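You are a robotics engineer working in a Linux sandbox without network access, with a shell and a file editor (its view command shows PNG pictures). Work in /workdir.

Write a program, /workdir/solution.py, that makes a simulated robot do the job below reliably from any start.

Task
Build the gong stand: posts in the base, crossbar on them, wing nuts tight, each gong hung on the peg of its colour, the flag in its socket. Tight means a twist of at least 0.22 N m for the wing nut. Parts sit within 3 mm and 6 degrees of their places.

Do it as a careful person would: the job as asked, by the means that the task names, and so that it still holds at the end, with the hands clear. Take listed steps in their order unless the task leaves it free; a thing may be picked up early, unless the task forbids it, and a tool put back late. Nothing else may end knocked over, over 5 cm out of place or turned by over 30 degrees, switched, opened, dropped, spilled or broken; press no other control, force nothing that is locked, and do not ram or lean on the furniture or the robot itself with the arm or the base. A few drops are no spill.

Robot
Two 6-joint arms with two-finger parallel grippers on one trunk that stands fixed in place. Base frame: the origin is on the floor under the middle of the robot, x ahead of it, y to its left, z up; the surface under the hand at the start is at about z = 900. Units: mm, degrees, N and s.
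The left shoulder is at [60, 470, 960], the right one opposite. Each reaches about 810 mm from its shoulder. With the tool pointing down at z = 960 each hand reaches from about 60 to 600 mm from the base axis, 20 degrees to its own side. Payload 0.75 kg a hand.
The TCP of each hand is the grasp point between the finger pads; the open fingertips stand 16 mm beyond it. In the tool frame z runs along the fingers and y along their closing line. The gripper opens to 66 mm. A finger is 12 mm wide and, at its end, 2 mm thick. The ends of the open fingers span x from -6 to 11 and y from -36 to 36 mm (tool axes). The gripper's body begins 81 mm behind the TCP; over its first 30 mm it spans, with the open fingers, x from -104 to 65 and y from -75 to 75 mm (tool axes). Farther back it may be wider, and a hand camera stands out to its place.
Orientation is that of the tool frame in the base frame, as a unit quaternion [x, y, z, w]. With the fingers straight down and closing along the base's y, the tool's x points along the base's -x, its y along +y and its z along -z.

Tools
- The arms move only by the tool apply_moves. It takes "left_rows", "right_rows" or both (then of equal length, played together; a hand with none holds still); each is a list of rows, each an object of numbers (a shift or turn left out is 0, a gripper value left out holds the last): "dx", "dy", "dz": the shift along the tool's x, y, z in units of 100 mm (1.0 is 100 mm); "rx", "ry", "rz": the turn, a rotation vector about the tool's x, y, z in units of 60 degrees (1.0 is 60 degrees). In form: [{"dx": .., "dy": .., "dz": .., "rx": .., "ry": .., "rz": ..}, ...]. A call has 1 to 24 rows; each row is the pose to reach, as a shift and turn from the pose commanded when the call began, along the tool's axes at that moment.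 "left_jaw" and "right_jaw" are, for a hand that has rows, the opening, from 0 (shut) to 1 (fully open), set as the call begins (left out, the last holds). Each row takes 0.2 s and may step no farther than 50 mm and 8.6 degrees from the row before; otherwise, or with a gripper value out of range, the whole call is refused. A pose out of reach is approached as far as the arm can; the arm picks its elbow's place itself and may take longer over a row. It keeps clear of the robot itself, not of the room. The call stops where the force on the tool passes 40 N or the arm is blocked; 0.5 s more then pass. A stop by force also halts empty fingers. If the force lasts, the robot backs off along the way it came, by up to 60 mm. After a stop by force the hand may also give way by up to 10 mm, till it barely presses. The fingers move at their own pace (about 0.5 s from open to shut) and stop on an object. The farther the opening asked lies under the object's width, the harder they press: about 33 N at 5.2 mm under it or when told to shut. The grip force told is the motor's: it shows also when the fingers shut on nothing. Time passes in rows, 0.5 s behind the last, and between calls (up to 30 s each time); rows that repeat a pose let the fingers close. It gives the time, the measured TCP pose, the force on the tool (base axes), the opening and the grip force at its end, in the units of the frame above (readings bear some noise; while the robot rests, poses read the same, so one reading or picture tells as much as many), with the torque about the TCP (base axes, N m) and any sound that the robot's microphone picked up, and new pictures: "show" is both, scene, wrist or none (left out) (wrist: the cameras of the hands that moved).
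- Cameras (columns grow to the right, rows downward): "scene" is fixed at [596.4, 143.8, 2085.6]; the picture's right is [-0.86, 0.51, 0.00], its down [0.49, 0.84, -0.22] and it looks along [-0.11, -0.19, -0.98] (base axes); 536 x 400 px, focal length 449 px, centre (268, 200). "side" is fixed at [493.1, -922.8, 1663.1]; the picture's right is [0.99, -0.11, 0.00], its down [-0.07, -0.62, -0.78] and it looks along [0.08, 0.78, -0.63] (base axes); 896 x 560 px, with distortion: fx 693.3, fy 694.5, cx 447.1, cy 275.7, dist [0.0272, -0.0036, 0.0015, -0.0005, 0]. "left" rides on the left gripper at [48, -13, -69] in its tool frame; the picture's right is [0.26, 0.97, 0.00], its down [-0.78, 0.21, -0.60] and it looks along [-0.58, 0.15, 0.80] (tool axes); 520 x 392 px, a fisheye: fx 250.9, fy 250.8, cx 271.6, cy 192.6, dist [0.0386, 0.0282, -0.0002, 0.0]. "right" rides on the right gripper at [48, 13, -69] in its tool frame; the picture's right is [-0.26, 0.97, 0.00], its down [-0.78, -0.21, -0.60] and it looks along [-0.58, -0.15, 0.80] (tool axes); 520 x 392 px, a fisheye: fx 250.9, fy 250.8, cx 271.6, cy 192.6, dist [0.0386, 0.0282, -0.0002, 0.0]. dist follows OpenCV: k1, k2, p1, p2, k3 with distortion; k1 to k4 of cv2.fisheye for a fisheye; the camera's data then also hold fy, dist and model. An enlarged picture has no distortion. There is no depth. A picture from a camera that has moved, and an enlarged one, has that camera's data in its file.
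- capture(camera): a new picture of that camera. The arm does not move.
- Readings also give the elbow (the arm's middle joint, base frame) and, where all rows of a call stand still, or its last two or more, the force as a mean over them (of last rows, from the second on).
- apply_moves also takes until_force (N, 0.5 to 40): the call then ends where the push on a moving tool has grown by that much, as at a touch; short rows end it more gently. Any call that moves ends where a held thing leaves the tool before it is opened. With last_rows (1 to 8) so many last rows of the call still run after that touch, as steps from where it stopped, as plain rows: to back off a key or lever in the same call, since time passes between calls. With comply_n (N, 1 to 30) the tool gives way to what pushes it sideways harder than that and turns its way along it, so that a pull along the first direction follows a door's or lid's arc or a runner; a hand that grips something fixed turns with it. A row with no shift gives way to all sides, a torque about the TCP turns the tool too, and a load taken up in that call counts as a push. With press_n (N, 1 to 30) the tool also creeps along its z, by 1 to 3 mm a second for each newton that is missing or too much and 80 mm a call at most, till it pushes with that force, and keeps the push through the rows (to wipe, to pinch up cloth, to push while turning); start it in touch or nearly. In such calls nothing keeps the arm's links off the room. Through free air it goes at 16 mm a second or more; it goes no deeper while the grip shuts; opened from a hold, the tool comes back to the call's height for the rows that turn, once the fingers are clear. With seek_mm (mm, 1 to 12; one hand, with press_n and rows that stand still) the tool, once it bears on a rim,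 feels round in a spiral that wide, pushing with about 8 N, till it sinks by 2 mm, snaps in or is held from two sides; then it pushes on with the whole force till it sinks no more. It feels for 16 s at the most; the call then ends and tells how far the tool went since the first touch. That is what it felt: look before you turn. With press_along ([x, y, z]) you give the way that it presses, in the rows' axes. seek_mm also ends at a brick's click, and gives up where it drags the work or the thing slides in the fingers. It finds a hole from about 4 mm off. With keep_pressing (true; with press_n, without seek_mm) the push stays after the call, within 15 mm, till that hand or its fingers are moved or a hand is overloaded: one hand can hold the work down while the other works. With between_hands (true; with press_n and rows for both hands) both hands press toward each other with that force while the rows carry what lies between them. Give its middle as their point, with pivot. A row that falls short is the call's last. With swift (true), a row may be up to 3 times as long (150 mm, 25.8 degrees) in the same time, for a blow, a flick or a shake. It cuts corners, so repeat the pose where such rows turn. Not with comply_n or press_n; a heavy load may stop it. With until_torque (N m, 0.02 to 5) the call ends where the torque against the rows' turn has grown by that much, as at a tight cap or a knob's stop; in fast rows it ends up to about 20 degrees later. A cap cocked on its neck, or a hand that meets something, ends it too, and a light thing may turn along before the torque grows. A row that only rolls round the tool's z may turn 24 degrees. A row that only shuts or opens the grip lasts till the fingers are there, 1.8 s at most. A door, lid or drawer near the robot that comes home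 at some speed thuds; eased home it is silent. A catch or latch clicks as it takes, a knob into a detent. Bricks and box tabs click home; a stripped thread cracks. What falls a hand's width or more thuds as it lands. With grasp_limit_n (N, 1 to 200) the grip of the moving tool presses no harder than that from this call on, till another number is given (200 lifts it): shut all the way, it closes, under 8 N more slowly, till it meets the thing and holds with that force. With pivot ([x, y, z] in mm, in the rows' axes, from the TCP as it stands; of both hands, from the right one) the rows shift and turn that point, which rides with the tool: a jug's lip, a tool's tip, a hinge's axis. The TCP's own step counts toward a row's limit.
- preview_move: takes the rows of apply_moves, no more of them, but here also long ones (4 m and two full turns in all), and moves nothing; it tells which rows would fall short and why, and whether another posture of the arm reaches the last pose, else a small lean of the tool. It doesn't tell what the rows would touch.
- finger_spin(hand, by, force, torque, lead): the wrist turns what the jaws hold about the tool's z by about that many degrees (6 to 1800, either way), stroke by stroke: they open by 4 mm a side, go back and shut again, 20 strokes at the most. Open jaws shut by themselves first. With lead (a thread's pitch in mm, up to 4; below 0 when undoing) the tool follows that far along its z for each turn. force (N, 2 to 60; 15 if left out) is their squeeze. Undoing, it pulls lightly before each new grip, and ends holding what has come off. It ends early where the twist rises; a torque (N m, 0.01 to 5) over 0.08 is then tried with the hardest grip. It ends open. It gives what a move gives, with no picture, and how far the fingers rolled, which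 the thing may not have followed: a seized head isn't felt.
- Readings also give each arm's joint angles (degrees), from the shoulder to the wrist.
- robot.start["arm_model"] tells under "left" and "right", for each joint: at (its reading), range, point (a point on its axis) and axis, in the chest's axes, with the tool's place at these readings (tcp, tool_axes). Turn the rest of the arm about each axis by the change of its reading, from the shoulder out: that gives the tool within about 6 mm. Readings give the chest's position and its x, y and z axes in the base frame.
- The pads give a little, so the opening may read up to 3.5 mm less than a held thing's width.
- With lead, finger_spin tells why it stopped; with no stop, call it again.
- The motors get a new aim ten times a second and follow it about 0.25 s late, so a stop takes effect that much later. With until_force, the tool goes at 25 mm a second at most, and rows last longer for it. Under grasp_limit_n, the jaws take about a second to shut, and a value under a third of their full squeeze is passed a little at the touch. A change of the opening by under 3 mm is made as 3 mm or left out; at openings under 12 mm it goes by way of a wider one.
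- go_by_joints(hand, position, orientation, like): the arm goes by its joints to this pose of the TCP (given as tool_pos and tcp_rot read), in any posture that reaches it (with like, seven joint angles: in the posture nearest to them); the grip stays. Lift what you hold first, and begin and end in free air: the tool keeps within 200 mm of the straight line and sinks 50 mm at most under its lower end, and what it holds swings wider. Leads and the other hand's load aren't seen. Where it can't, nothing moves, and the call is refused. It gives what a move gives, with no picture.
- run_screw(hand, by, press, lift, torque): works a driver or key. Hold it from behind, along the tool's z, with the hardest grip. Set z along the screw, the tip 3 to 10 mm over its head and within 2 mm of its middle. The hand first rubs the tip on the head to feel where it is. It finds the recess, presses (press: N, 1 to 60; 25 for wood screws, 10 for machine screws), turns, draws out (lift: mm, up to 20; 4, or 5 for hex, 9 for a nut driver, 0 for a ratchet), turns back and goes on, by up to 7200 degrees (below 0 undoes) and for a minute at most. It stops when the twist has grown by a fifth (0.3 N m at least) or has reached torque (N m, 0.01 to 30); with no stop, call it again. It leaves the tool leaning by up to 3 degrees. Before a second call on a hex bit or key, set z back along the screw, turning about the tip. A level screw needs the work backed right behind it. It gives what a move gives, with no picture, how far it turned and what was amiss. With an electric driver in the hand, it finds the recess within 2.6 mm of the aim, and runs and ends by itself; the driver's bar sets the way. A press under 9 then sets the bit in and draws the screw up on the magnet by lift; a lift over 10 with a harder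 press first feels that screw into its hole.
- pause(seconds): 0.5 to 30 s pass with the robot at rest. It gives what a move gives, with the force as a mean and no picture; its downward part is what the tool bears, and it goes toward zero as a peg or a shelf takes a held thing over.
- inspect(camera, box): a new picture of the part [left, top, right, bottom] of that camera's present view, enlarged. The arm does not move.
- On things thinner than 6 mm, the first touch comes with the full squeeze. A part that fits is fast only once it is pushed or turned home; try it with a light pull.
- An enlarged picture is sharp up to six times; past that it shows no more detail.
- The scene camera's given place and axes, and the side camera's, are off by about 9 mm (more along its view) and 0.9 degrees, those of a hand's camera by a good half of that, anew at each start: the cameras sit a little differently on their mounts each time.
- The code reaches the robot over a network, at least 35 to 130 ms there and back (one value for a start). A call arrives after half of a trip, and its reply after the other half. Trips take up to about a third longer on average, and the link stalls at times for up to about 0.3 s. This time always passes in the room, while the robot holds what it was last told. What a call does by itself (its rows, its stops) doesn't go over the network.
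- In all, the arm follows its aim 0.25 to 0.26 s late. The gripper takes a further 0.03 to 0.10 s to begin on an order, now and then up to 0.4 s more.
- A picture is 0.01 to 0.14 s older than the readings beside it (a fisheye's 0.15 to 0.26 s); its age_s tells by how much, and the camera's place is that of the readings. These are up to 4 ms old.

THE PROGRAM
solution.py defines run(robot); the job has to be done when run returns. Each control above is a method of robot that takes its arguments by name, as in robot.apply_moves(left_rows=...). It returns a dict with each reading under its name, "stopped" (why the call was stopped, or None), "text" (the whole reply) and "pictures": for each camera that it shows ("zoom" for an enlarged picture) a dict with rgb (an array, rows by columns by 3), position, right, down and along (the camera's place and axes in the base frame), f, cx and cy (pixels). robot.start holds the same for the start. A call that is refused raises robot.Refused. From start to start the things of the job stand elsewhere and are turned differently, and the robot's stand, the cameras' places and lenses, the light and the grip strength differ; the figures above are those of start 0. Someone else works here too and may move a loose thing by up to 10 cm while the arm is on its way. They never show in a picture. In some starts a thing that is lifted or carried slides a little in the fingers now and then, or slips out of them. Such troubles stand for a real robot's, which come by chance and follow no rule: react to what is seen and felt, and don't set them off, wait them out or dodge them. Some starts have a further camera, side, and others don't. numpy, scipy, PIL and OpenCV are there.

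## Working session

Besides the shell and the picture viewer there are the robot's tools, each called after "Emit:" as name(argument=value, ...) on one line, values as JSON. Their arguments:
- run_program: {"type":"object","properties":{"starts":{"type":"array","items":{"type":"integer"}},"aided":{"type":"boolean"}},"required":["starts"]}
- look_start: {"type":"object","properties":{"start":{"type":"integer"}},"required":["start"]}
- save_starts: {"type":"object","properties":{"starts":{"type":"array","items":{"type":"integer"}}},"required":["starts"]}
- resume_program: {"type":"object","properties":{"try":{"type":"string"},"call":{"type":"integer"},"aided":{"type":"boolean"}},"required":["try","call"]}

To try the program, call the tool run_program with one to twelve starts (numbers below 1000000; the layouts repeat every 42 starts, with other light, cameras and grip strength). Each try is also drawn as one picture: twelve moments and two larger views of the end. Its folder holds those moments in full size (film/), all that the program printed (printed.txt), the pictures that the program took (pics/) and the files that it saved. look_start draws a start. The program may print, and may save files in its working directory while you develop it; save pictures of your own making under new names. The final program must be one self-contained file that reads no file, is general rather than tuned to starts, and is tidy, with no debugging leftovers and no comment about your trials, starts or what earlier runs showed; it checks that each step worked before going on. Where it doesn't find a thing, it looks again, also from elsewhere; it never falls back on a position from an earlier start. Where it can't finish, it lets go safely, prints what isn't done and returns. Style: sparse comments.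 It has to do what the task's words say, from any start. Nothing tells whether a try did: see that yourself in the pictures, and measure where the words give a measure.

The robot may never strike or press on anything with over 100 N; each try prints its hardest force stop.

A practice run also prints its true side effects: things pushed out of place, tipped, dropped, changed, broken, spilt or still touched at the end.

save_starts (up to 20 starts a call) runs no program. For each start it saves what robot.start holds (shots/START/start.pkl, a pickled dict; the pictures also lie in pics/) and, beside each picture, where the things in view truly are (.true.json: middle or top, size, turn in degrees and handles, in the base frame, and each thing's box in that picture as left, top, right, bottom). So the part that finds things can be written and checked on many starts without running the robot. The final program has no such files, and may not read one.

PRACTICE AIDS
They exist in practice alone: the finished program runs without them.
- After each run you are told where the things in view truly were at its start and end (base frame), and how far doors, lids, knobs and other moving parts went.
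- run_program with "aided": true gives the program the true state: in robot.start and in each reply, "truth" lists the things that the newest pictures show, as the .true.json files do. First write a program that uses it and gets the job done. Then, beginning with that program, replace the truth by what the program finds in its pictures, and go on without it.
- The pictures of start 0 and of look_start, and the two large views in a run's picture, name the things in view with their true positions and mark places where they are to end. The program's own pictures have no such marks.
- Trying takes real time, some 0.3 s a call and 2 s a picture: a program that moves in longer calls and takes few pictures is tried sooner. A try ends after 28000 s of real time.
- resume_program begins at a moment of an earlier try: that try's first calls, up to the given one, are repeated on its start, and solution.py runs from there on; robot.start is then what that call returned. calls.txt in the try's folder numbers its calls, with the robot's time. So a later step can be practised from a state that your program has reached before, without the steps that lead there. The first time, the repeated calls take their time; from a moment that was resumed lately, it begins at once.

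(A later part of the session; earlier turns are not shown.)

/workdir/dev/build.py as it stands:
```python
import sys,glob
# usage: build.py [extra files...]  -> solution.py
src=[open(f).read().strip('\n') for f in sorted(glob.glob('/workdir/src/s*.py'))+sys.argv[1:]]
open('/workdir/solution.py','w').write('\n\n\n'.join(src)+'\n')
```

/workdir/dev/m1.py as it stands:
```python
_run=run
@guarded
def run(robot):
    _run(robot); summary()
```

```bash
cd /workdir; cat src/s00_geom.py src/s10_shape.py src/s15_parts.py src/s20_view.py
```

```text
"""Builds the gong stand with two soft arms, guided by edge models fitted to the pictures."""
import collections
import contextlib
import copy
import functools
import itertools
import operator

import cv2
import numpy as np
from scipy.optimize import linear_sum_assignment
from scipy.sparse.csgraph import dijkstra
from scipy.spatial import ConvexHull
from scipy.spatial.transform import Rotation

X, Y, Z = np.eye(3)
RNG = np.random.default_rng(0)
COST = operator.itemgetter(0)


class Trouble(Exception):
    pass


class NoWay(Trouble):
    pass


class Lost(Trouble):
    def __init__(self, thing):
        super().__init__("the %s is not where it was thought to be" % thing.name)
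        self.thing = thing


class Slipped(Trouble):
    def __init__(self, arm):
        super().__init__("the %s slipped from the %s hand" % (arm.held.name, arm.name))
        self.arm = arm


# ---------------------------------------------------------------- geometry

def unit(v):
    v = np.asarray(v, float)
    return v / np.maximum(np.linalg.norm(v, axis=-1, keepdims=True), 1e-9)


def norm(v):
    return float(np.linalg.norm(v))


def rot(axis, degrees=1.0):
    return cv2.Rodrigues(np.radians(degrees) * np.asarray(axis, float))[0]


def rotvec(R):
    return Rotation.from_matrix(R).as_rotvec(degrees=True)


def pose(p=(0, 0, 0), R=None):
    T = np.eye(4)
    T[:3, 3] = p
    if R is not None:
        T[:3, :3] = R
    return T


def flat_pose(x, y, z, yaw):
    return pose((x, y, z), rot(Z, yaw))


def turned(point, step):
    return [pose(point, rot(Z, a)) for a in range(0, 360, step)]


def inv(T):
    return pose(-T[:3, :3].T @ T[:3, 3], T[:3, :3].T)


def at(T, points):
    return np.asarray(points, float) @ T[:3, :3].T + T[:3, 3]


def shifted(T, shift):
    return pose(T[:3, 3] + shift, T[:3, :3])


def backed(W, distance):
    return W @ pose((0, 0, -distance))


def twist(d, pivot):
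    """The rigid move that shifts the pivot by d[:3] and turns about it by d[3:] degrees."""
    R = rot(d[3:])
    return pose(pivot + d[:3] - R @ pivot, R)


def untwist(T, pivot):
    return np.r_[at(T, pivot) - pivot, rotvec(T[:3, :3])]


def between(A, B, share):
    return twist(share * untwist(B @ inv(A), A[:3, 3]), A[:3, 3]) @ A


def yaw_of(v):
    return float(np.degrees(np.arctan2(v[1], v[0])))


def angle(a, b):
    return float(np.degrees(np.arccos(np.clip(unit(a) @ unit(b), -1, 1))))


def frame(z, y):
    z = unit(z)
    x = unit(np.cross(y, z))
    return np.c_[x, np.cross(z, x), z]


def skew(v):
    return np.array([[0, -v[2], v[1]], [v[2], 0, -v[0]], [-v[1], v[0], 0]])


def box_points(*sides):
    return np.array(list(itertools.product(*sides)), float)


def half_spaces(points):
    return np.unique(ConvexHull(points).equations.round(4), axis=0)


# ---------------------------------------------------------------- shapes

class Shape:
    """Edge samples (point, tangent, two face normals, length, shade), round flanks and convex solids.

    Shade -1 marks the outline of a dark part, +1 the rim of a dark hole.
    """

    def __init__(self):
        self.edges, self.flanks, self.hulls, self.solids, self.bounds = np.zeros((0, 14)), [], [], [], []

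    def edge(self, a, b, n1, n2, shade=0, trim=0.0):
        length = norm(b - a) - 2 * trim
        count = max(2, round(length / (2 if length < 40 else 4)))
        way = unit(b - a)
        rows = [np.r_[a + way * (trim + (i + .5) * length / count), way, n1, n2, length / count, shade]
                for i in range(count)]
        self.edges = np.vstack([self.edges, rows])

    def solid(self, points):
        self.hulls.append(np.array(points, float))
        self.solids.append(half_spaces(points))
        centre = np.mean(points, 0)
        self.bounds.append((centre, np.linalg.norm(points - centre, axis=1).max()))

    def prism(self, outline, z0, z1, T=np.eye(4), shade=0, trim=.5, skip=(), sharp=True, solid=True):
        R, n = T[:3, :3], len(outline)
        low, top = (at(T, [(x, y, z) for x, y in outline]) for z in (z0, z1))
        out = [unit(np.cross(low[(i + 1) % n] - low[i], R @ Z)) for i in range(n)]
        for i in range(n):
            if i in skip:
                continue
            self.edge(top[i], top[(i + 1) % n], out[i], R @ Z, shade, trim)
            self.edge(low[i], low[(i + 1) % n], out[i], -R @ Z, shade, trim)
            if sharp and (i - 1) % n not in skip and out[i] @ out[i - 1] < .8:
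                self.edge(low[i], top[i], out[i], out[i - 1], shade)
        if solid:
            self.solid(np.r_[low, top])

    def block(self, sx, sy, z0, z1, x=0.0, **how):
        outline = [(x - sx / 2, -sy / 2), (x + sx / 2, -sy / 2), (x + sx / 2, sy / 2), (x - sx / 2, sy / 2)]
        self.prism(outline, z0, z1, **how)

    def square_hole(self, side, centre):
        for k in range(4):
            out, way = rot(Z, 90 * k) @ X, rot(Z, 90 * k) @ Y
            self.edge(centre + (out - way) * side / 2, centre + (out + way) * side / 2, Z, Z, 1, .5)

    def ring(self, radius, z, T, slopes, shade=0):
        """A circle round T's z axis; slopes are the two faces' normals as (radial, axial)."""
        count = int(np.clip(radius * 4, 12, 28))
        for k in range(count):
            R = T[:3, :3] @ rot(Z, 360 * k / count)
            n1, n2 = (R @ unit((r, 0, a)) for r, a in slopes)
            row = np.r_[T[:3, 3] + R @ (radius, 0, z), R @ Y, n1, n2, 2 * np.pi * radius / count, shade]
            self.edges = np.vstack([self.edges, row])

    def round_hole(self, radius, z, T=np.eye(4), facing=1, shade=1):
        self.ring(radius, z, T, [(0, facing)] * 2, shade)

    def lathe(self, profile, T=np.eye(4), foot=True, top=True):
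        slopes = [(0, -1)] + [(b[1] - a[1], a[0] - b[0]) for a, b in zip(profile, profile[1:])] + [(0, 1)]
        for i, (r, z) in enumerate(profile):
            if (i or foot) and (i < len(profile) - 1 or top):
                self.ring(r, z, T, slopes[i:i + 2])
        for a, b in zip(profile, profile[1:]):
            if b[1] - a[1] > 1.5:
                self.flanks.append((T, a, b))
        turn = np.arange(10) * np.pi / 5
        self.solid(at(T, [(r * np.cos(t), r * np.sin(t), z) for r, z in profile for t in turn]))

    def seen_from(self, eye):
        """Rows of point, tangent, length and the sign of the step in brightness to the tangent's side."""
        e = self.edges
        look = unit(eye - e[:, :3])
        f1, f2 = (e[:, 6:9] * look).sum(1), (e[:, 9:12] * look).sum(1)
        side = np.sign((np.cross(e[:, 3:6], look) * (e[:, 6:9] + e[:, 9:12])).sum(1))
        sign = np.where(e[:, 13] > 0, 1, np.where((e[:, 13] < 0) & (f1 * f2 < 0), side, 0))
        rows = [np.c_[e[:, :6], e[:, 12], sign][np.maximum(f1, f2) > .1]]
        for T, (r0, z0), (r1, z1) in self.flanks:
            local = at(inv(T), eye)
            lean = (r0 + (r1 - r0) * (local[2] - z0) / (z1 - z0)) / max(norm(local[:2]), 1e-6)
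            if abs(lean) < .95:
                count = max(2, round((z1 - z0) / 2))
                for way in (-1, 1):
                    t = np.arctan2(local[1], local[0]) + way * np.arccos(lean)
                    a, b = at(T, [(r * np.cos(t), r * np.sin(t), z) for r, z in ((r0, z0), (r1, z1))])
                    points = a + (np.arange(count)[:, None] + .5) / count * (b - a)
                    rows.append(np.c_[points, np.tile(np.r_[unit(b - a), norm(b - a) / count, 0], (count, 1))])
        return np.vstack(rows)

    def hides(self, eye, points, grow=-.35):
        hidden = np.zeros(len(points), bool)
        if not len(points):
            return hidden
        middle = points.mean(0)
        way, far = unit(middle - eye), norm(middle - eye)
        wide = np.linalg.norm(points - middle, axis=1).max()
        for planes, (centre, radius) in zip(self.solids, self.bounds):
            along = np.clip((centre - eye) @ way, 0, far)
            if norm(eye + along * way - centre) > radius + wide + 1:
                continue
            start = planes[:, :3] @ eye + planes[:, 3] - grow
            rate = (points - eye) @ planes[:, :3].T
            cut = -start / np.where(np.abs(rate) < 1e-9, 1e-9, rate)
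            enter = np.where(rate < 0, cut, 0).max(1)
            hidden |= enter < np.minimum(np.where(rate >= 0, cut, 1).min(1), 1)
        return hidden


# ---------------------------------------------------------------- the parts

COLOURS = ("white", "yellow", "orange", "red", "green", "blue")
TINTS = np.array([(.56, .57, .6), (.72, .66, .21), (.83, .49, .25), (.88, .32, .35), (.38, .79, .49), (.27, .45, .85)])
WOOD = (.72, .56, .41)
GONG_WIDTH = dict(zip(COLOURS, (42, 38, 34, 30, 27, 24)))
PEGS = (-102, -55, -12, 28, 66, 103)
GONG_SLOTS = [pose((x, y, 5)) for x in (-58, 0, 58) for y in (-38, 38)]
SPAN = 135
SHOULDER = 112
UPRIGHT = pose(R=rot(X, 90))


def base_shape():
    s = Shape()
    s.block(299.4, 79.6, 0, 7.4, shade=-1, trim=4, sharp=False)
    for x in (-SPAN, SPAN):
        s.block(27.4, 27.4, 7.4, 33.8, x, trim=2)
        s.square_hole(16.7, np.array([x, 0, 34]))
    return s


def bar_shape():
    s = Shape()
    s.block(299.6, 17.8, 0, 13.7, shade=-1, trim=2)
    for x in (-SPAN, SPAN):
        s.round_hole(3.6, 14, pose((x, 0, 0)))
        s.round_hole(3.6, 0, pose((x, 0, 0)), -1)
    s.lathe([(7.9, 14), (7.9, 27.3)])
    s.round_hole(4.4, 27.3)
    for x in PEGS:
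        T = pose((x, -9, 7), rot(X, 90))
        s.lathe([(6.5, 0), (6.5, 11)], T)
        s.lathe([(2.5, 11), (2.5, 20.5)], T, foot=False, top=False)
        s.lathe([(4, 21), (1.5, 26)], T)
    return s


def post_shape():
    s = Shape()
    s.block(16, 16, 2, 112)
    s.lathe([(3, 112), (3, 137), (2, 138)])
    return s


def gong_shape(colour):
    s, w = Shape(), GONG_WIDTH[colour] / 2
    top = 2 * w + 33
    s.prism([(-w, 0), (w, 0), (w, 2 * w), (9.9, 2 * w), (9.9, top), (-9.9, top), (-9.9, 2 * w), (-w, 2 * w)],
            -2, 2, UPRIGHT, trim=1.5, sharp=False, solid=False)
    s.solid(box_points((-w, w), (-2, 2), (0, 2 * w)))
    s.solid(box_points((-10, 10), (-2, 2), (0, top)))
    for face in (-1, 1):
        s.round_hole(5.75, 2 * face, pose((0, 0, top - 17), rot(X, 90)), face, 0)
    return s


def nut_shape():
    s = Shape()
    s.lathe([(8.5, .2), (8.5, 11.8)])
    s.round_hole(3.3, 11.4)
    s.round_hole(3.3, .6, facing=-1)
    for turn in (0, 180):
        s.prism([(8, 2.9), (15.8, 8.1), (17.8, 20.6), (12.5, 22.7), (8, 12.5)], -1.95, 1.95,
                pose(R=rot(Z, turn)) @ UPRIGHT, trim=1, skip=(4,), sharp=False)
    return s


def flag_shape():
    s = Shape()
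    s.lathe([(2.5, 0), (4, 2), (4, 14)], top=False)
    s.lathe([(6, 14), (6, 40.2), (2, 44)], top=False)
    s.lathe([(2, 44), (2, 75)], foot=False)
    s.prism([(2, 50), (36.2, 62), (2, 74.4)], -.75, .75, UPRIGHT, skip=(2,), sharp=False)
    return s


def holder_shape(sx, sy, sz):
    s = Shape()
    s.block(sx, sy, 0, sz, trim=6, sharp=False)
    return s


def finger_shape(side):
    s, flip = Shape(), np.array([1, side, 1])
    s.edge(flip * (9.4, 0, 16), flip * (-.3, 0, 16), -side * Y, Z, -1, .7)
    s.edge(flip * (-.3, 0, 16), flip * (-22.9, 6.1, -48), -side * Y, -X, -1, 1)
    s.edge(flip * (9.4, 2.6, 16), flip * (17.8, 19.85, -25), flip * (1, -.5, 0), flip * (0, 1, .5), -1, 1)
    s.solid(flip * [(9.4, 0, 16), (-.3, 0, 16), (9.4, 2.6, 16), (-.3, 2.6, 16), (21, 26, -40), (21, 5, -40),
                    (-27, 7, -60), (-27, 33, -60)])
    s.solid(flip * [(21, 5, -37), (21, 28, -37), (31, 5, -43), (31, 30, -43), (35, 6, -58), (35, 33, -58),
                    (-27, 7, -60), (-27, 33, -60), (-27, 7, -81), (-27, 33, -81), (35, 7, -81), (35, 33, -81)])
    return s


FINGERS = {side: finger_shape(side) for side in (-1, 1)}


def fingers_at(T, width):
    return [(shape, T @ pose((0, side * width / 2, 0))) for side, shape in FINGERS.items()]


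# ---------------------------------------------------------------- pictures and fitting

class View:
    """A picture and the pose of its camera."""

    def __init__(self, picture, T=None):
        self.rgb = np.ascontiguousarray(picture["rgb"], np.uint8)
        self.height, self.width = self.rgb.shape[:2]
        self.focal = np.array([picture["f"], picture.get("fy", picture["f"])])
        self.centre = np.array([picture["cx"], picture["cy"]]) - .5
        self.dist = picture["dist"] if picture.get("model") == "fisheye" else None
        axes = np.c_[picture["right"], picture["down"], picture["along"]]
        self.told = pose(picture["position"], Rotation.from_matrix(axes).as_matrix())
        self.T = self.told if T is None else T
        self.image = cv2.GaussianBlur(self.rgb.astype(np.float32), (0, 0), .7)
        self.maps = {}

    def shrunk(self, k):
        if k <= 1:
            return self
        small = copy.copy(self)
        small.width, small.height, small.maps = self.width // k, self.height // k, {}
        small.focal, small.centre = self.focal / k, (self.centre + .5) / k - .5
        whole = self.rgb[:small.height * k, :small.width * k].astype(np.float32)
        small.rgb = cv2.resize(whole, (small.width, small.height), interpolation=cv2.INTER_AREA)
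        small.image = cv2.GaussianBlur(small.rgb, (0, 0), .6)
        return small

    def part(self, point, radius):
        """The picture of what lies within so many millimetres of a point."""
        middle, half, part = self.pixels(point), radius * self.scale(point), copy.copy(self)
        (u0, v0), (u1, v1) = np.clip([middle - half, middle + half], 0, (self.width, self.height)).astype(int)
        part.rgb, part.image, part.maps = self.rgb[v0:v1, u0:u1], self.image[v0:v1, u0:u1], {}
        part.width, part.height, part.centre = u1 - u0, v1 - v0, self.centre - (u0, v0)
        return part

    def scale(self, point):
        """Pixels to the millimetre there."""
        p = at(inv(self.T), point)
        return self.focal[0] / max(p[2] if self.dist is None else norm(p), 20)

    def pixels(self, points):
        p = at(inv(self.T), points)
        if self.dist is None:
            return p[..., :2] / np.maximum(p[..., 2:], 1e-3) * self.focal + self.centre
        r = np.maximum(np.linalg.norm(p[..., :2], axis=-1, keepdims=True), 1e-9)
        t = np.arctan2(r, p[..., 2:])
        bent = t * (1 + sum(k * t ** (2 * i + 2) for i, k in enumerate(self.dist)))
        return p[..., :2] / r * bent * self.focal + self.centre

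    def rays(self):
        """The way that each pixel looks, in a picture without distortion."""
        v, u = np.indices((self.height, self.width))
        return unit(np.dstack([(np.dstack([u, v]) - self.centre) / self.focal, np.ones(u.shape)])) @ self.T[:3, :3].T

    def inside(self, uv, margin=3):
        ok = (uv >= margin).all(-1) & (uv < (self.width - 1 - margin, self.height - 1 - margin)).all(-1)
        return ok if self.dist is None else ok & (np.linalg.norm((uv - self.centre) / self.focal, axis=-1) < 1.08)

    def sample(self, uv, image=None):
        grid = uv.reshape(len(uv), -1, 2).astype(np.float32)
        image = self.image if image is None else image
        out = cv2.remap(image, grid[..., 0], grid[..., 1], cv2.INTER_LINEAR, borderMode=cv2.BORDER_REPLICATE)
        return out.reshape(*uv.shape[:-1], -1)

    def edge_maps(self, slack):
        """Edge strength by direction (16 signed, then 8 unsigned), spread over slack pixels."""
        if 0 not in self.maps:
            gx, gy = (cv2.Sobel(self.image, cv2.CV_32F, *d, scale=1 / 8) for d in ((1, 0), (0, 1)))
            level = cv2.blur(self.image.mean(2), (5, 5)) + 40
            whole = np.sqrt((gx ** 2 + gy ** 2).mean(2)) + 1e-3
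            power = (whole / level) ** 2
            power = power / (power + .03 ** 2)
            maps = self.maps[0] = np.zeros((24, self.height, self.width), np.uint8)
            for k in range(8):
                along = cv2.addWeighted(gx, np.cos(k * np.pi / 8), gy, np.sin(k * np.pi / 8), 0)
                maps[16 + k] = 255 * power * ((along ** 2).mean(2) / whole ** 2) ** 4
                maps[k] = maps[16 + k] * (along.mean(2) > 0)
                maps[8 + k] = maps[16 + k] - maps[k]
        if slack not in self.maps:
            disc = cv2.getStructuringElement(cv2.MORPH_ELLIPSE, (slack // 2 * 2 + 1,) * 2)
            self.maps[slack] = np.array([cv2.GaussianBlur(cv2.dilate(m, disc), (0, 0), slack * .6)
                                         for m in self.maps[0]])
        return self.maps[slack]


class Outline:
    """The visible edge samples of placed shapes in a view, and how they shift with a twist about the pivot."""

    def __init__(self, view, placed, others, pivot):
        eye, rows = view.T[:3, 3], []
        for shape, T in placed:
            r = shape.seen_from(at(inv(T), eye))
            rows.append(np.c_[at(T, r[:, :3]), r[:, 3:6] @ T[:3, :3].T, r[:, 6:]])
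        self.keep = np.zeros(sum(map(len, rows)), bool)
        rows = np.vstack(rows)
        index = np.flatnonzero(view.inside(view.pixels(rows[:, :3])) & ((rows[:, :3] - eye) @ view.T[:3, 2] > 10))
        for shapes, grow in ((placed, -.35), (others, .3)):
            for shape, T in shapes:
                index = index[~shape.hides(at(inv(T), eye), at(inv(T), rows[index, :3]), grow)]
        self.keep[index] = True
        rows = rows[index]
        self.view, self.points, self.sign = view, rows[:, :3], rows[:, 7]
        self.uv = view.pixels(self.points)
        slide = np.stack([view.pixels(self.points + .05 * a) - self.uv for a in (X, Y, Z)], -1) / .05
        tangent = np.einsum("nij,nj->ni", slide, rows[:, 3:6])
        self.normal = unit(tangent)[:, ::-1] * (-1, 1)
        self.weight = np.minimum(np.linalg.norm(tangent, axis=1) * rows[:, 6] / 4, 1)
        arm = np.radians(self.points - pivot)
        self.jac = np.concatenate([slide, np.cross(arm[:, None], slide)], 2)

    def scores(self, twists, slack):
        maps = self.view.edge_maps(slack)
        pick = np.arange(0, len(self.uv), len(self.uv) // 350 + 1)
        towards = self.normal[pick] * np.where(self.sign[pick] < 0, -1, 1)[:, None]
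        way = np.round(np.arctan2(towards[:, 1], towards[:, 0]) * 8 / np.pi).astype(int) % 16
        way = np.where(self.sign[pick] == 0, 16 + way % 8, way)
        u, v = ((self.uv[pick, k] + .5).astype(np.float32) + (twists @ self.jac[pick, k].T).astype(np.float32)
                for k in (0, 1))
        u, v = np.clip(u, 0, self.view.width - 1).astype(int), np.clip(v, 0, self.view.height - 1).astype(int)
        return maps[way, v, u] @ self.weight[pick] / self.weight[pick].sum() / 255

    def match(self, reach):
        """Per sample, the offset along its normal to the most likely edge, and that edge's strength."""
        steps = np.arange(-np.ceil(reach) - 2, np.ceil(reach) + 2.1, .5)
        line = self.uv[:, None] + steps[None, :, None] * self.normal[:, None]
        side = self.normal[:, None, ::-1] * (1, -1)
        lanes = np.array([self.view.sample(line + k * side) for k in (-1, 0, 1)])
        values, askew = lanes.mean(0), ((lanes[2] - lanes[0])[:, 2:-2] ** 2).mean(2)
        rise = values[:, 2:] - values[:, :-2]
        power = np.sqrt((rise ** 2).mean(2))
        contrast = (power / (values[:, 1:-1].mean(2) + 40))[:, 1:-1]
        right = (rise.mean(2) * self.sign[:, None] >= 0)[:, 1:-1]
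        before, here, after = power[:, :-2], power[:, 1:-1], power[:, 2:]
        offset = steps[2:-2] + .25 * (before - after) / np.minimum(before - 2 * here + after, -1e-6)
        peak = (here >= before) & (here > after) & right
        strength = np.where(peak, contrast ** 2 / (contrast ** 2 + .025 ** 2)
                            / (1 + (askew / (here ** 2 + .1)) ** 2), 0)
        offset = np.where(peak, offset, 0)
        best = (strength * (contrast + .1) * np.exp(-.5 * (offset / (.6 * reach)) ** 2)).argmax(1)
        rows = np.arange(len(best))
        return offset[rows, best], strength[rows, best]


class Fit:
    """Moves placed shapes as one body, within a prior spread, till their edges lie on those in the view."""

    def __init__(self, view, placed, cov, pivot, others=()):
        self.placed, self.others, self.pivot = placed, others, pivot
        self.root = np.linalg.cholesky(cov + 1e-6 * np.eye(6))
        self.prior = np.linalg.inv(self.root @ self.root.T)
        self.d, self.quality, self.support, self.info = np.zeros(6), 0.0, 0.0, np.zeros((6, 6))
        line = self.outline(view, self.d)
        if len(line.uv) < 8:
            return
        doubt = np.sqrt(((line.jac @ self.root) ** 2).sum((1, 2)).mean())
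        shrink = int(np.clip(min(doubt / 7, np.ptp(line.uv, axis=0).max() / 45), 1, 4))
        small = view.shrunk(shrink)
        starts = [self.d] + (self.search(small) if doubt > 1.5 else [])
        best = max((self.refine(small, d) for d in starts), key=lambda result: result[0])
        if shrink > 1:
            best = self.refine(view, best[1])
        _, self.d, self.quality, self.support, self.info = best

    def outline(self, view, d):
        move = twist(d, self.pivot)
        return Outline(view, [(shape, move @ T) for shape, T in self.placed], self.others, self.pivot + d[:3])

    def search(self, view):
        line = self.outline(view, np.zeros(6))
        if len(line.uv) < 8:
            return []
        shift = line.jac @ self.root
        gains, axes = np.linalg.eigh(np.einsum("nij,nik->jk", shift, shift) / len(shift))
        gains = np.sqrt(np.maximum(gains, 1e-9))
        slack = next((s for s in (1, 2, 4) if np.prod(np.maximum(3 * gains / s, 1)) < 3000), 8)
        trials = np.r_[np.zeros((1, 6)), RNG.normal(size=(4000, 6))]
        while True:
            scores = line.scores(trials @ self.root.T, slack) - .004 * (trials ** 2).sum(1)
            order, best = np.argsort(-scores), []
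            while len(order) and len(best) < (12 if slack > 1 else 3):
                best.append(trials[order[0]])
                order = order[np.linalg.norm((trials[order] - best[-1]) @ axes * gains, axis=1) > 1.5 * slack]
            if slack == 1:
                return [self.root @ b for b in best]
            jitter = RNG.normal(size=(len(best), 200, 6)) * np.minimum(.7 * slack / gains, .7)
            trials = np.r_[best, (np.array(best)[:, None] + jitter @ axes.T).reshape(-1, 6)]
            slack //= 2

    def refine(self, view, d):
        for reach in (4, 3, 2.5, 2):
            line = self.outline(view, d)
            if len(line.uv) < 8:
                return -1.0, d, 0.0, 0.0, np.zeros((6, 6))
            offset, strength = line.match(reach)
            jac, step = np.einsum("ni,nij->nj", line.normal, line.jac), np.zeros(6)
            for _ in range(4):
                trust = line.weight * strength / (1 + ((offset - jac @ step) / (.4 * reach)) ** 2) ** 2
                info = (jac.T * trust) @ jac
                step = np.linalg.solve(info + self.prior, (jac.T * trust) @ offset - self.prior @ d)
            d = untwist(twist(step, self.pivot + d[:3]) @ twist(d, self.pivot), self.pivot)
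        slack = max(.9, .25 * view.scale(self.pivot))
        support = float((line.weight * strength) @ np.exp(-.5 * ((offset - jac @ step) / slack) ** 2))
        quality = support / line.weight.sum()
        return quality - .004 * d @ self.prior @ d, d, quality, support, info

    def measurement(self, view):
        """Rows and values of unit noise; edges err together, so only a few count as independent."""
        gain = min(10 / max(self.support, 1), .5) / (.3 + .2 * view.scale(self.pivot)) ** 2
        sizes, axes = np.linalg.eigh(self.info)
        sizes, axes = sizes[sizes > 1e-6], axes[:, sizes > 1e-6]
        return (axes * np.sqrt(gain * sizes)).T, axes.T @ (self.info + self.prior) @ self.d * np.sqrt(gain / sizes)
```

```bash
cd /workdir; cat src/s35_world.py src/s45_kinds.py; sed -n '1,39p;126,210p' src/s50_scene.py
```

```text
# ---------------------------------------------------------------- what is known of the world

def carry(T, pivot):
    """Turns a twist in T's own axes into one in the world's axes about the pivot."""
    R = T[:3, :3]
    return np.block([[R, np.radians(skew(T[:3, 3] - pivot) @ R)], [0 * R, R]])


class Beliefs:
    """A Kalman filter over the errors of all frames: cameras, arms and things."""

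    def __init__(self):
        self.frames, self.cov = [], np.zeros((0, 0))

    def saved(self):
        return self.cov.copy(), [dict(vars(frame_)) for frame_ in self.frames]

    def restore(self, saved):
        self.cov = saved[0].copy()
        for frame_, state in zip(self.frames, saved[1]):
            vars(frame_).update(state)

    def effect(self, a, b, pivot):
        return a.effect(pivot) - (b.effect(pivot) if b else 0)

    def spread(self, a, b, pivot):
        H = self.effect(a, b, pivot)
        return H @ self.cov @ H.T

    def doubt(self, a, b, pivot, ignore=0 * Z):
        """The largest spread of a point of a against b, and its way; one way may be left out."""
        across = np.eye(3) - np.outer(ignore, ignore)
        sizes, axes = np.linalg.eigh(across @ self.spread(a, b, pivot)[:3, :3] @ across)
        return float(np.sqrt(sizes[-1])), axes[:, -1]

    def learn(self, a, b, pivot, rows, values, noise, gate=np.inf):
        """Takes in that rows times a's twist against b equals the values, unless that is too much of a surprise."""
        H = rows @ self.effect(a, b, pivot)
        link = self.cov @ H.T
        weigh = np.linalg.inv(H @ link + noise)
        if values @ weigh @ values > gate:
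            return False
        self.cov = self.cov - link @ weigh @ link.T
        self.cov = (self.cov + self.cov.T) / 2
        errors = link @ weigh @ values
        for frame_ in self.frames:
            frame_.nudge(errors[frame_.slot])
        return True

    def tell(self, a, b, W, sigmas, gate=np.inf):
        """Takes in that a lies at W against b, to within sigmas along and about W's axes."""
        rows = np.linalg.inv(carry(W, W[:3, 3]))
        return self.learn(a, b, W[:3, 3], rows, rows @ untwist(W @ inv(a.W), W[:3, 3]),
                          np.diag(np.square(sigmas)), gate)


class Frame:
    def __init__(self, beliefs, T, sigmas, parent=None):
        self.beliefs, self.T, self.parent = beliefs, T, parent
        self.slot = slice(len(beliefs.cov), len(beliefs.cov) + 6)
        beliefs.cov = np.pad(beliefs.cov, (0, 6))
        beliefs.cov[self.slot, self.slot] = np.diag(np.square(sigmas))
        beliefs.frames.append(self)

    @property
    def W(self):
        return self.parent.W @ self.T if self.parent else self.T

    def own_effect(self, pivot):
        return carry(self.W, pivot)

    def effect(self, pivot):
        H = self.parent.effect(pivot) if self.parent else np.zeros((6, len(self.beliefs.cov)))
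        H[:, self.slot] += self.own_effect(pivot)
        return H

    def nudge(self, d):
        self.T = self.T @ twist(d, 0 * Z)

    def fade(self, keep):
        self.beliefs.cov[self.slot] *= keep
        self.beliefs.cov[:, self.slot] *= keep

    def loosen(self, sigmas, about=None):
        """Adds doubt along and about the axes of a world pose, or the frame's own."""
        about = self.W if about is None else about
        A = np.linalg.solve(carry(self.W, about[:3, 3]), carry(about, about[:3, 3]))
        self.beliefs.cov[self.slot, self.slot] += (A * np.square(sigmas)) @ A.T

    def attach(self, parent):
        W, A = self.W, np.eye(len(self.beliefs.cov))
        A[self.slot] = np.linalg.solve(carry(W, W[:3, 3]), self.beliefs.effect(self, parent, W[:3, 3]))
        self.beliefs.cov = A @ self.beliefs.cov @ A.T
        self.parent, self.T = parent, inv(parent.W) @ W if parent else W

    def put(self, W, sigmas, parent=None, about=None):
        self.parent, self.T = parent, inv(parent.W) @ W if parent else W
        self.fade(0)
        self.loosen(sigmas, about)

    def rides_on(self, other):
        return self is other or (self.parent is not None and self.parent.rides_on(other))


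class Marker:
    """A pose that is fixed on a frame."""

    def __init__(self, on, T):
        self.W, self.effect = on.W @ T, on.effect


class Joints(Frame):
    """The pose that the joint readings give, with the errors of their zeros."""

    def __init__(self, beliefs, chain, parent):
        super().__init__(beliefs, np.eye(4), (1, 1, 1, 2.5, 2.5, 2.5), parent)
        self.chain, self.read, self.offset = chain, np.zeros(6), np.zeros(6)

    def own_effect(self, pivot):
        return carry(self.W, pivot) @ self.chain.jacobian(self.read + self.offset)

    def nudge(self, d):
        self.offset = self.offset + d
        self.T = self.chain.tool(self.read + self.offset)
# ---------------------------------------------------------------- kinds of things and their grips

Grip = collections.namedtuple("Grip", "T width cost yields skims", defaults=(0.0, 5.0, False))
PLAY = 12


def grips_about(point, closing, ahead, width, leans, cost=0.0, depth=11.0, yields=5.0):
    """Tool poses that pinch a point, from the way ahead leaned about the closing line."""
    grips = []
    for lean, flip in itertools.product(leans, (1, -1)):
        R = frame(rot(closing, lean) @ ahead, flip * closing)
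        grips.append(Grip(pose(point - R @ (4.5, 0, depth), R), width, cost, yields))
    return grips


def skimming_grips(point, closing, down, width, beyond, cost):
    """Grips for a thing that lies flat: the fingertips go only so far beyond the point."""
    grips = []
    for lean in range(-45, 46, 15):
        corner = np.abs(rot(Z, lean)[0]) @ (2, 4.9, 0)
        grips += grips_about(point + (beyond - corner) * down, closing, down, width, [lean], cost + abs(lean) / 5, 14)
    return [grip._replace(skims=True) for grip in grips]


class Kind:
    """Its looks, its room, its grips and the ways it can rest, each as a turn about its x axis."""

    def __init__(self, shape, boxes, grips=(), rests=(0,), paint="odd", rolls=False, colours=("white",)):
        self.shape, self.boxes, self.paint, self.rolls, self.colours = shape, boxes, paint, rolls, colours
        self.points = skin(boxes, 6 if max(half.max() for _, half in boxes) < 80 else 10)
        self.cloud = Cloud(self.points, 0)
        self.centre = (self.points.min(0) + self.points.max(0)) / 2
        self.grips = [g for g in grips if hand_cloud(round(g.width + 6)).gaps(g.T, boxes)[0] > 0
                      and hand_cloud(round(g.width + PLAY)).gaps(backed(g.T, 52), boxes)[0] > 13]
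        self.size, self.volume = norm(np.ptp(self.points, axis=0)), sum(8e-6 * half.prod() for _, half in boxes)
        turned = [pose(-R @ self.centre, R) for R in turns(0, np.array(rests))]
        self.rests = [shifted(T, -Z * at(T, self.points)[:, 2].min()) for T in turned]

    def apart(self, points, W):
        """How far points lie outside the thing in a pose."""
        return np.min([box_distance(at(inv(W @ T), points), half) for T, half in self.boxes], 0).max()


def post_kind():
    grips = []
    for closing in (X, Y):
        for z, cost in ((45, 4), (65, 0), (85, 1), (102, 3)):
            grips += grips_about(z * Z, closing, -Z, 16, range(-135, 136, 15), cost, 9)
        for z, side in itertools.product((65, 90), (1, -1)):
            grips += skimming_grips(z * Z, closing, side * np.cross(Z, closing), 16, 6.5, 10)
    return Kind(post_shape(), [box((-8, 8), (-8, 8), (0, 112)), box((-3, 3), (-3, 3), (112, 138))], grips,
                (90, 0))


def bar_kind():
    boxes, grips = [box((-150, 150), (-9, 9), (0, 14)), box((-8, 8), (-8, 8), (14, 27.5))], []
    for x in PEGS:
        boxes += [box((x - 6.5, x + 6.5), (-20, -9), (.5, 13.5)), box((x - 4, x + 4), (-35, -20), (3, 11))]
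    for x in (8, -33.5, 47):
        grips += grips_about(np.array([x, 0, 7.5]), Y, -Z, 18, range(-40, 41, 10), abs(x) / 4, 12.5)
        grips += grips_about(np.array([x, 0, 5.8]), Y, -Z, 18, range(-20, 21, 10), abs(x) / 4 - 8, 12.5)
    for x in (-33.5, 19, 47):
        for ahead in (Y, -Y):
            grips += grips_about(np.array([x, 0, 7]), Z, ahead, 14, range(-45, 46, 15), abs(x) / 8, 10)
    return Kind(bar_shape(), boxes, grips, (0, -90))


def nut_kind():
    boxes = [box((-8.5, 8.5), (-8.5, 8.5), (0, 12)), box((-17.5, 17.5), (-2, 2), (6, 22.5))]
    grips = [grip for roll, depth in itertools.product((0, -12, 12, -24, 24), (10, 13)) for grip in
             grips_about(18 * Z, rot(Z, roll) @ X, -Z, 35, range(-150, 151, 15), abs(roll) + 4 * (depth - 10), depth)]
    for ahead, roll, skew_ in itertools.product((Y, -Y), (0, -18, 18), (0, -18, 18)):
        R, cost = rot(X, roll) @ rot(Y, skew_), 30 + abs(roll) + abs(skew_)
        grips += grips_about(11.5 * Z, R @ Z, R @ ahead, 23 + abs(skew_) / 3, range(-45, 46, 15), cost, 13.5, 19)
    for roll in (0, -20, 20):
        grips += grips_about(7 * Z, rot(Z, roll) @ Y, -Z, 17, range(-135, 136, 15), 12 + abs(roll), 12)
    grips += skimming_grips(18 * Z, X, rot(X, 60) @ Z, 35, 2.8, 20)
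    return Kind(nut_shape(), boxes, grips, (90, 0, 180, 120), rolls=True)


def gong_kind(colour):
    w = GONG_WIDTH[colour]
    top = w + 33
    boxes = [box((-w / 2, w / 2), (-2, 2), (0, w)), box((-10, 10), (-2, 2), (w, top))]
    across = [*range(-135, -44, 15), *range(45, 136, 15)]
    grips = (grips_about((top - 7) * Z, X, -Z, 20, range(-90, 91, 15), 0)
             + grips_about((w + 8) * Z, X, -Z, 20, across, 1)
             + grips_about((top - 12) * Z, X, -Z, 20, across, 30, 15)
             + grips_about(w / 2 * Z, X, -Z, w, across, 1))
    for down in (Y, -Y):
        grips += skimming_grips(.6 * w * Z, X, down, w, 1.1, 40) + skimming_grips((w + 9) * Z, X, down, 20, 1.1, 43)
    for z, cost in ((w / 2, 40), (w + 3, 43), (top - 6, 43)):
        grips += grips_about(z * Z, Y, -Z, 4, range(0, 360, 15), cost, 11, 3)
    return Kind(gong_shape(colour), boxes, grips, (90,), colours=(colour,))


def flag_kind():
    boxes = [box((-6, 6), (-6, 6), (0, 44)), box((-2, 2), (-2, 2), (44, 75)), box((2, 20), (-1, 1), (50, 75)),
             box((20, 36), (-1, 1), (56, 68))]
    grips = []
    for turn in range(0, 180, 15):
        grips += grips_about(32 * Z, rot(Z, turn) @ X, -Z, 12, range(-105, 106, 15))
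    for turn in (-9, 0, 9, 171, 180, 189):
        grips += skimming_grips(30 * Z, rot(Z, turn) @ X, rot(Z, turn) @ Y, 12, 4, 10)
    return Kind(flag_shape(), boxes, grips, (90, -90), rolls=True, colours=("white", "red"))


def base_kind():
    boxes = [box((-150, 150), (-40, 40), (0, 8))] + [box((x - 14, x + 14), (-14, 14), (8, 34)) for x in (-SPAN, SPAN)]
    return Kind(base_shape(), boxes, paint="dark")


def holder_kind(sx, sy, sz):
    return Kind(holder_shape(sx, sy, sz), [box((-sx / 2, sx / 2), (-sy / 2, sy / 2), (0, sz))], paint="wood")


Place = collections.namedtuple("Place", "parent T tips within")


class Thing(Frame):
    def __init__(self, beliefs, name, kind):
        super().__init__(beliefs, pose(R=rot(Z, -90)), 6 * [0])
        self.name, self.kind, self.found, self.mounted = name, kind, False, False
        self.home, self.place, self.fumbled = None, None, 0

    @property
    def centre(self):
        return at(self.W, self.kind.centre)

    @property
    def boxes(self):
        return placed_boxes(self.kind.boxes, self.W)

    def in_place(self):
        parent, T, tips, within = self.place
        return np.linalg.norm(at(self.W, tips) - at(parent.W @ T, tips), axis=1).max() < within
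# ---------------------------------------------------------------- the robot's room and its cameras

def solid_shape(boxes):
    s = Shape()
    for T, half in boxes:
        s.solid(at(T, box_points(*zip(-half, half))))
    return s


HAND_SHAPE, FOREARM_SHAPE = solid_shape(HAND), solid_shape(FOREARM)
OWN_HAND_SHAPE = solid_shape(HAND[:4])


class World:
    def __init__(self, robot):
        self.robot, self.beliefs = robot, Beliefs()
        self.left, self.right = self.arms = Arm(self, "left"), Arm(self, "right")
        self.whole = {name: View(picture) for name, picture in robot.start["pictures"].items()}
        self.cameras = {"scene": Frame(self.beliefs, self.whole["scene"].told, (7, 7, 12, .6, .6, .6)),
                        "left": self.left.camera, "right": self.right.camera}
        self.table, self.clutter, self.things, self.rim, self.pegs = 900.0, [], [], None, {}
        self.first, self.threaded, self.tight = None, set(), set()
        post, nut = post_kind(), nut_kind()
        self.base, self.bar, self.flag = (self.add(*row) for row in (
            ("base", base_kind()), ("crossbar", bar_kind()), ("flag", flag_kind())))
        self.gong_holder = self.add("gong holder", holder_kind(180, 130, 16))
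        self.post_holder = self.add("post holder", holder_kind(150, 45, 24))
        self.posts, self.nuts = [self.add("post", post) for _ in "ab"], [self.add("wing nut", nut) for _ in "ab"]
        self.gongs = {colour: self.add(colour + " gong", gong_kind(colour)) for colour in COLOURS}

    def add(self, name, kind):
        self.things.append(Thing(self.beliefs, name, kind))
        return self.things[-1]

    def other(self, arm):
        return self.right if arm is self.left else self.left

    def act(self, control, **arguments):
        try:
                placed += fingers_at(tool, arm.width)
            placed += [(OWN_HAND_SHAPE, tool)] if camera == arm.name else [(HAND_SHAPE, tool), (FOREARM_SHAPE, forearm)]
        return placed

    def blank(self, camera):
        """The camera's whole view as it stands now, to project with."""
        view = copy.copy(self.whole[camera])
        view.T = self.cameras[camera].W
        return view

    def picture(self, camera, points=None, margin=10.0):
        """A new picture, enlarged round the points; None where they are out of sight."""
        view = self.blank(camera)
        if points is None:
            return View(self.robot.capture(camera=camera)["pictures"][camera], view.T)
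        uv = view.pixels(points)
        seen = view.inside(uv) & ((points - view.T[:3, 3]) @ view.T[:3, 2] > 20)
        if not seen.any():
            return None
        size = np.array([view.width, view.height])
        shape = np.ones(2) if view.dist is not None else size / size[0]
        half = (np.ptp(uv[seen], axis=0) / 2 + margin * view.scale(points[seen].mean(0))) / shape
        if view.dist is not None and half.max() > 150:
            return self.picture(camera)
        half = np.clip(half.max(), size[0] / 12, (size / shape).min() / 2 - 1) * shape
        middle = np.clip((uv[seen].min(0) + uv[seen].max(0)) / 2, half, size - half - 1)
        reply = self.robot.inspect(camera=camera, box=np.r_[middle - half, middle + half].round(1).tolist())
        return View(reply["pictures"]["zoom"], view.T)

    def observe(self, view, camera, thing, *fellows, slack=(1.0, 1.0), least=.45):
        """Fits a thing in a picture and learns from it: True, False where it isn't there, None if out of sight."""
        eye, hand = self.cameras[camera], next((arm for arm in self.arms if arm.tool is thing), None)
        view.T, others = eye.W, self.screens(camera, (thing, *fellows))
        placed = fingers_at(hand.W, hand.width) if hand else [(t.kind.shape, t.W) for t in (thing, *fellows)]
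        line = Outline(view, placed, others, 0 * Z)
        shown, extra = line.weight.sum(), np.repeat(slack, 3)
        if shown < 16:
            return None
        pivot = line.points.mean(0)
        spread = 1.5 * self.beliefs.spread(thing, eye, pivot) + np.diag(extra ** 2)
        # Gleams and threads drown the outline in a very close picture; few edges, or edges far off, may be chance.
        for view in dict.fromkeys((view, view.shrunk(int(view.scale(pivot) / 2.25)))):
            fit = Fit(view, placed, spread, pivot, others)
            if shown > 12 + 3 * slack[0] and fit.quality > least + 1.5 / shown + .005 * fit.d @ fit.prior @ fit.d:
                break
        else:
            return False if shown > 24 else None
        rows, values = fit.measurement(view)
        noise = np.eye(len(rows)) + bool(fellows) * (rows * extra ** 2) @ rows.T
        if not self.beliefs.learn(thing, eye, pivot, rows, values, noise, 25):
            thing.loosen(6 * [.3] if hand else 1.5 * extra, pose(pivot))
            for arm in self.arms:
                if eye.rides_on(arm.tool) != thing.rides_on(arm.tool):
                    arm.tool.loosen(extra * np.repeat((1.5, .4), 3))
            return self.beliefs.learn(thing, eye, pivot, rows, values, noise, 40)
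        return True

    def look(self, camera, things, points=None, margin=10.0, slacks=((1, 1), (3, 3))):
        """Observes things in one new picture, searching wider for those that aren't found at once."""
        if points is None:
            points = np.vstack([at(thing.W, thing.kind.points) for thing in things])
        view = self.picture(camera, points, margin)
        verdicts = dict.fromkeys(things, view and False)
        for slack, thing in itertools.product(slacks, things):
            if verdicts[thing] is False:
                verdicts[thing] = self.observe(view, camera, thing, slack=slack)
        return list(verdicts.values())

    def sight(self, thing, cameras):
        """Whether one of the cameras finds a thing near where it is believed."""
        return any([self.look(camera, [thing], margin=16, slacks=((1, 1), (3, 4), (6, 8)))[0] for camera in cameras])

    def spin(self, thing, camera):
        """Believes a thing that is free to turn in its seat at the angle that fits a picture best."""
        view, others = self.picture(camera, at(thing.W, thing.kind.points)), self.screens(camera, [thing])
        spread = self.beliefs.spread(thing, self.cameras[camera], thing.centre) + np.diag([2, 2, 2, 2, 2, 100])
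        if view:
            thing.T = thing.T @ max(turned(0 * Z, 30), key=lambda T: Fit(
                view, [(thing.kind.shape, thing.W @ T)], spread, thing.centre, others).quality)
            thing.loosen((0, 0, 0, 0, 0, 15))
```

```bash
cd /workdir; cd dev; export PYTHONPATH=.:$PYTHONPATH; python3 build.py h.py m1.py; python3 -m py_compile ../solution.py && echo ok
```

```text
ok
```

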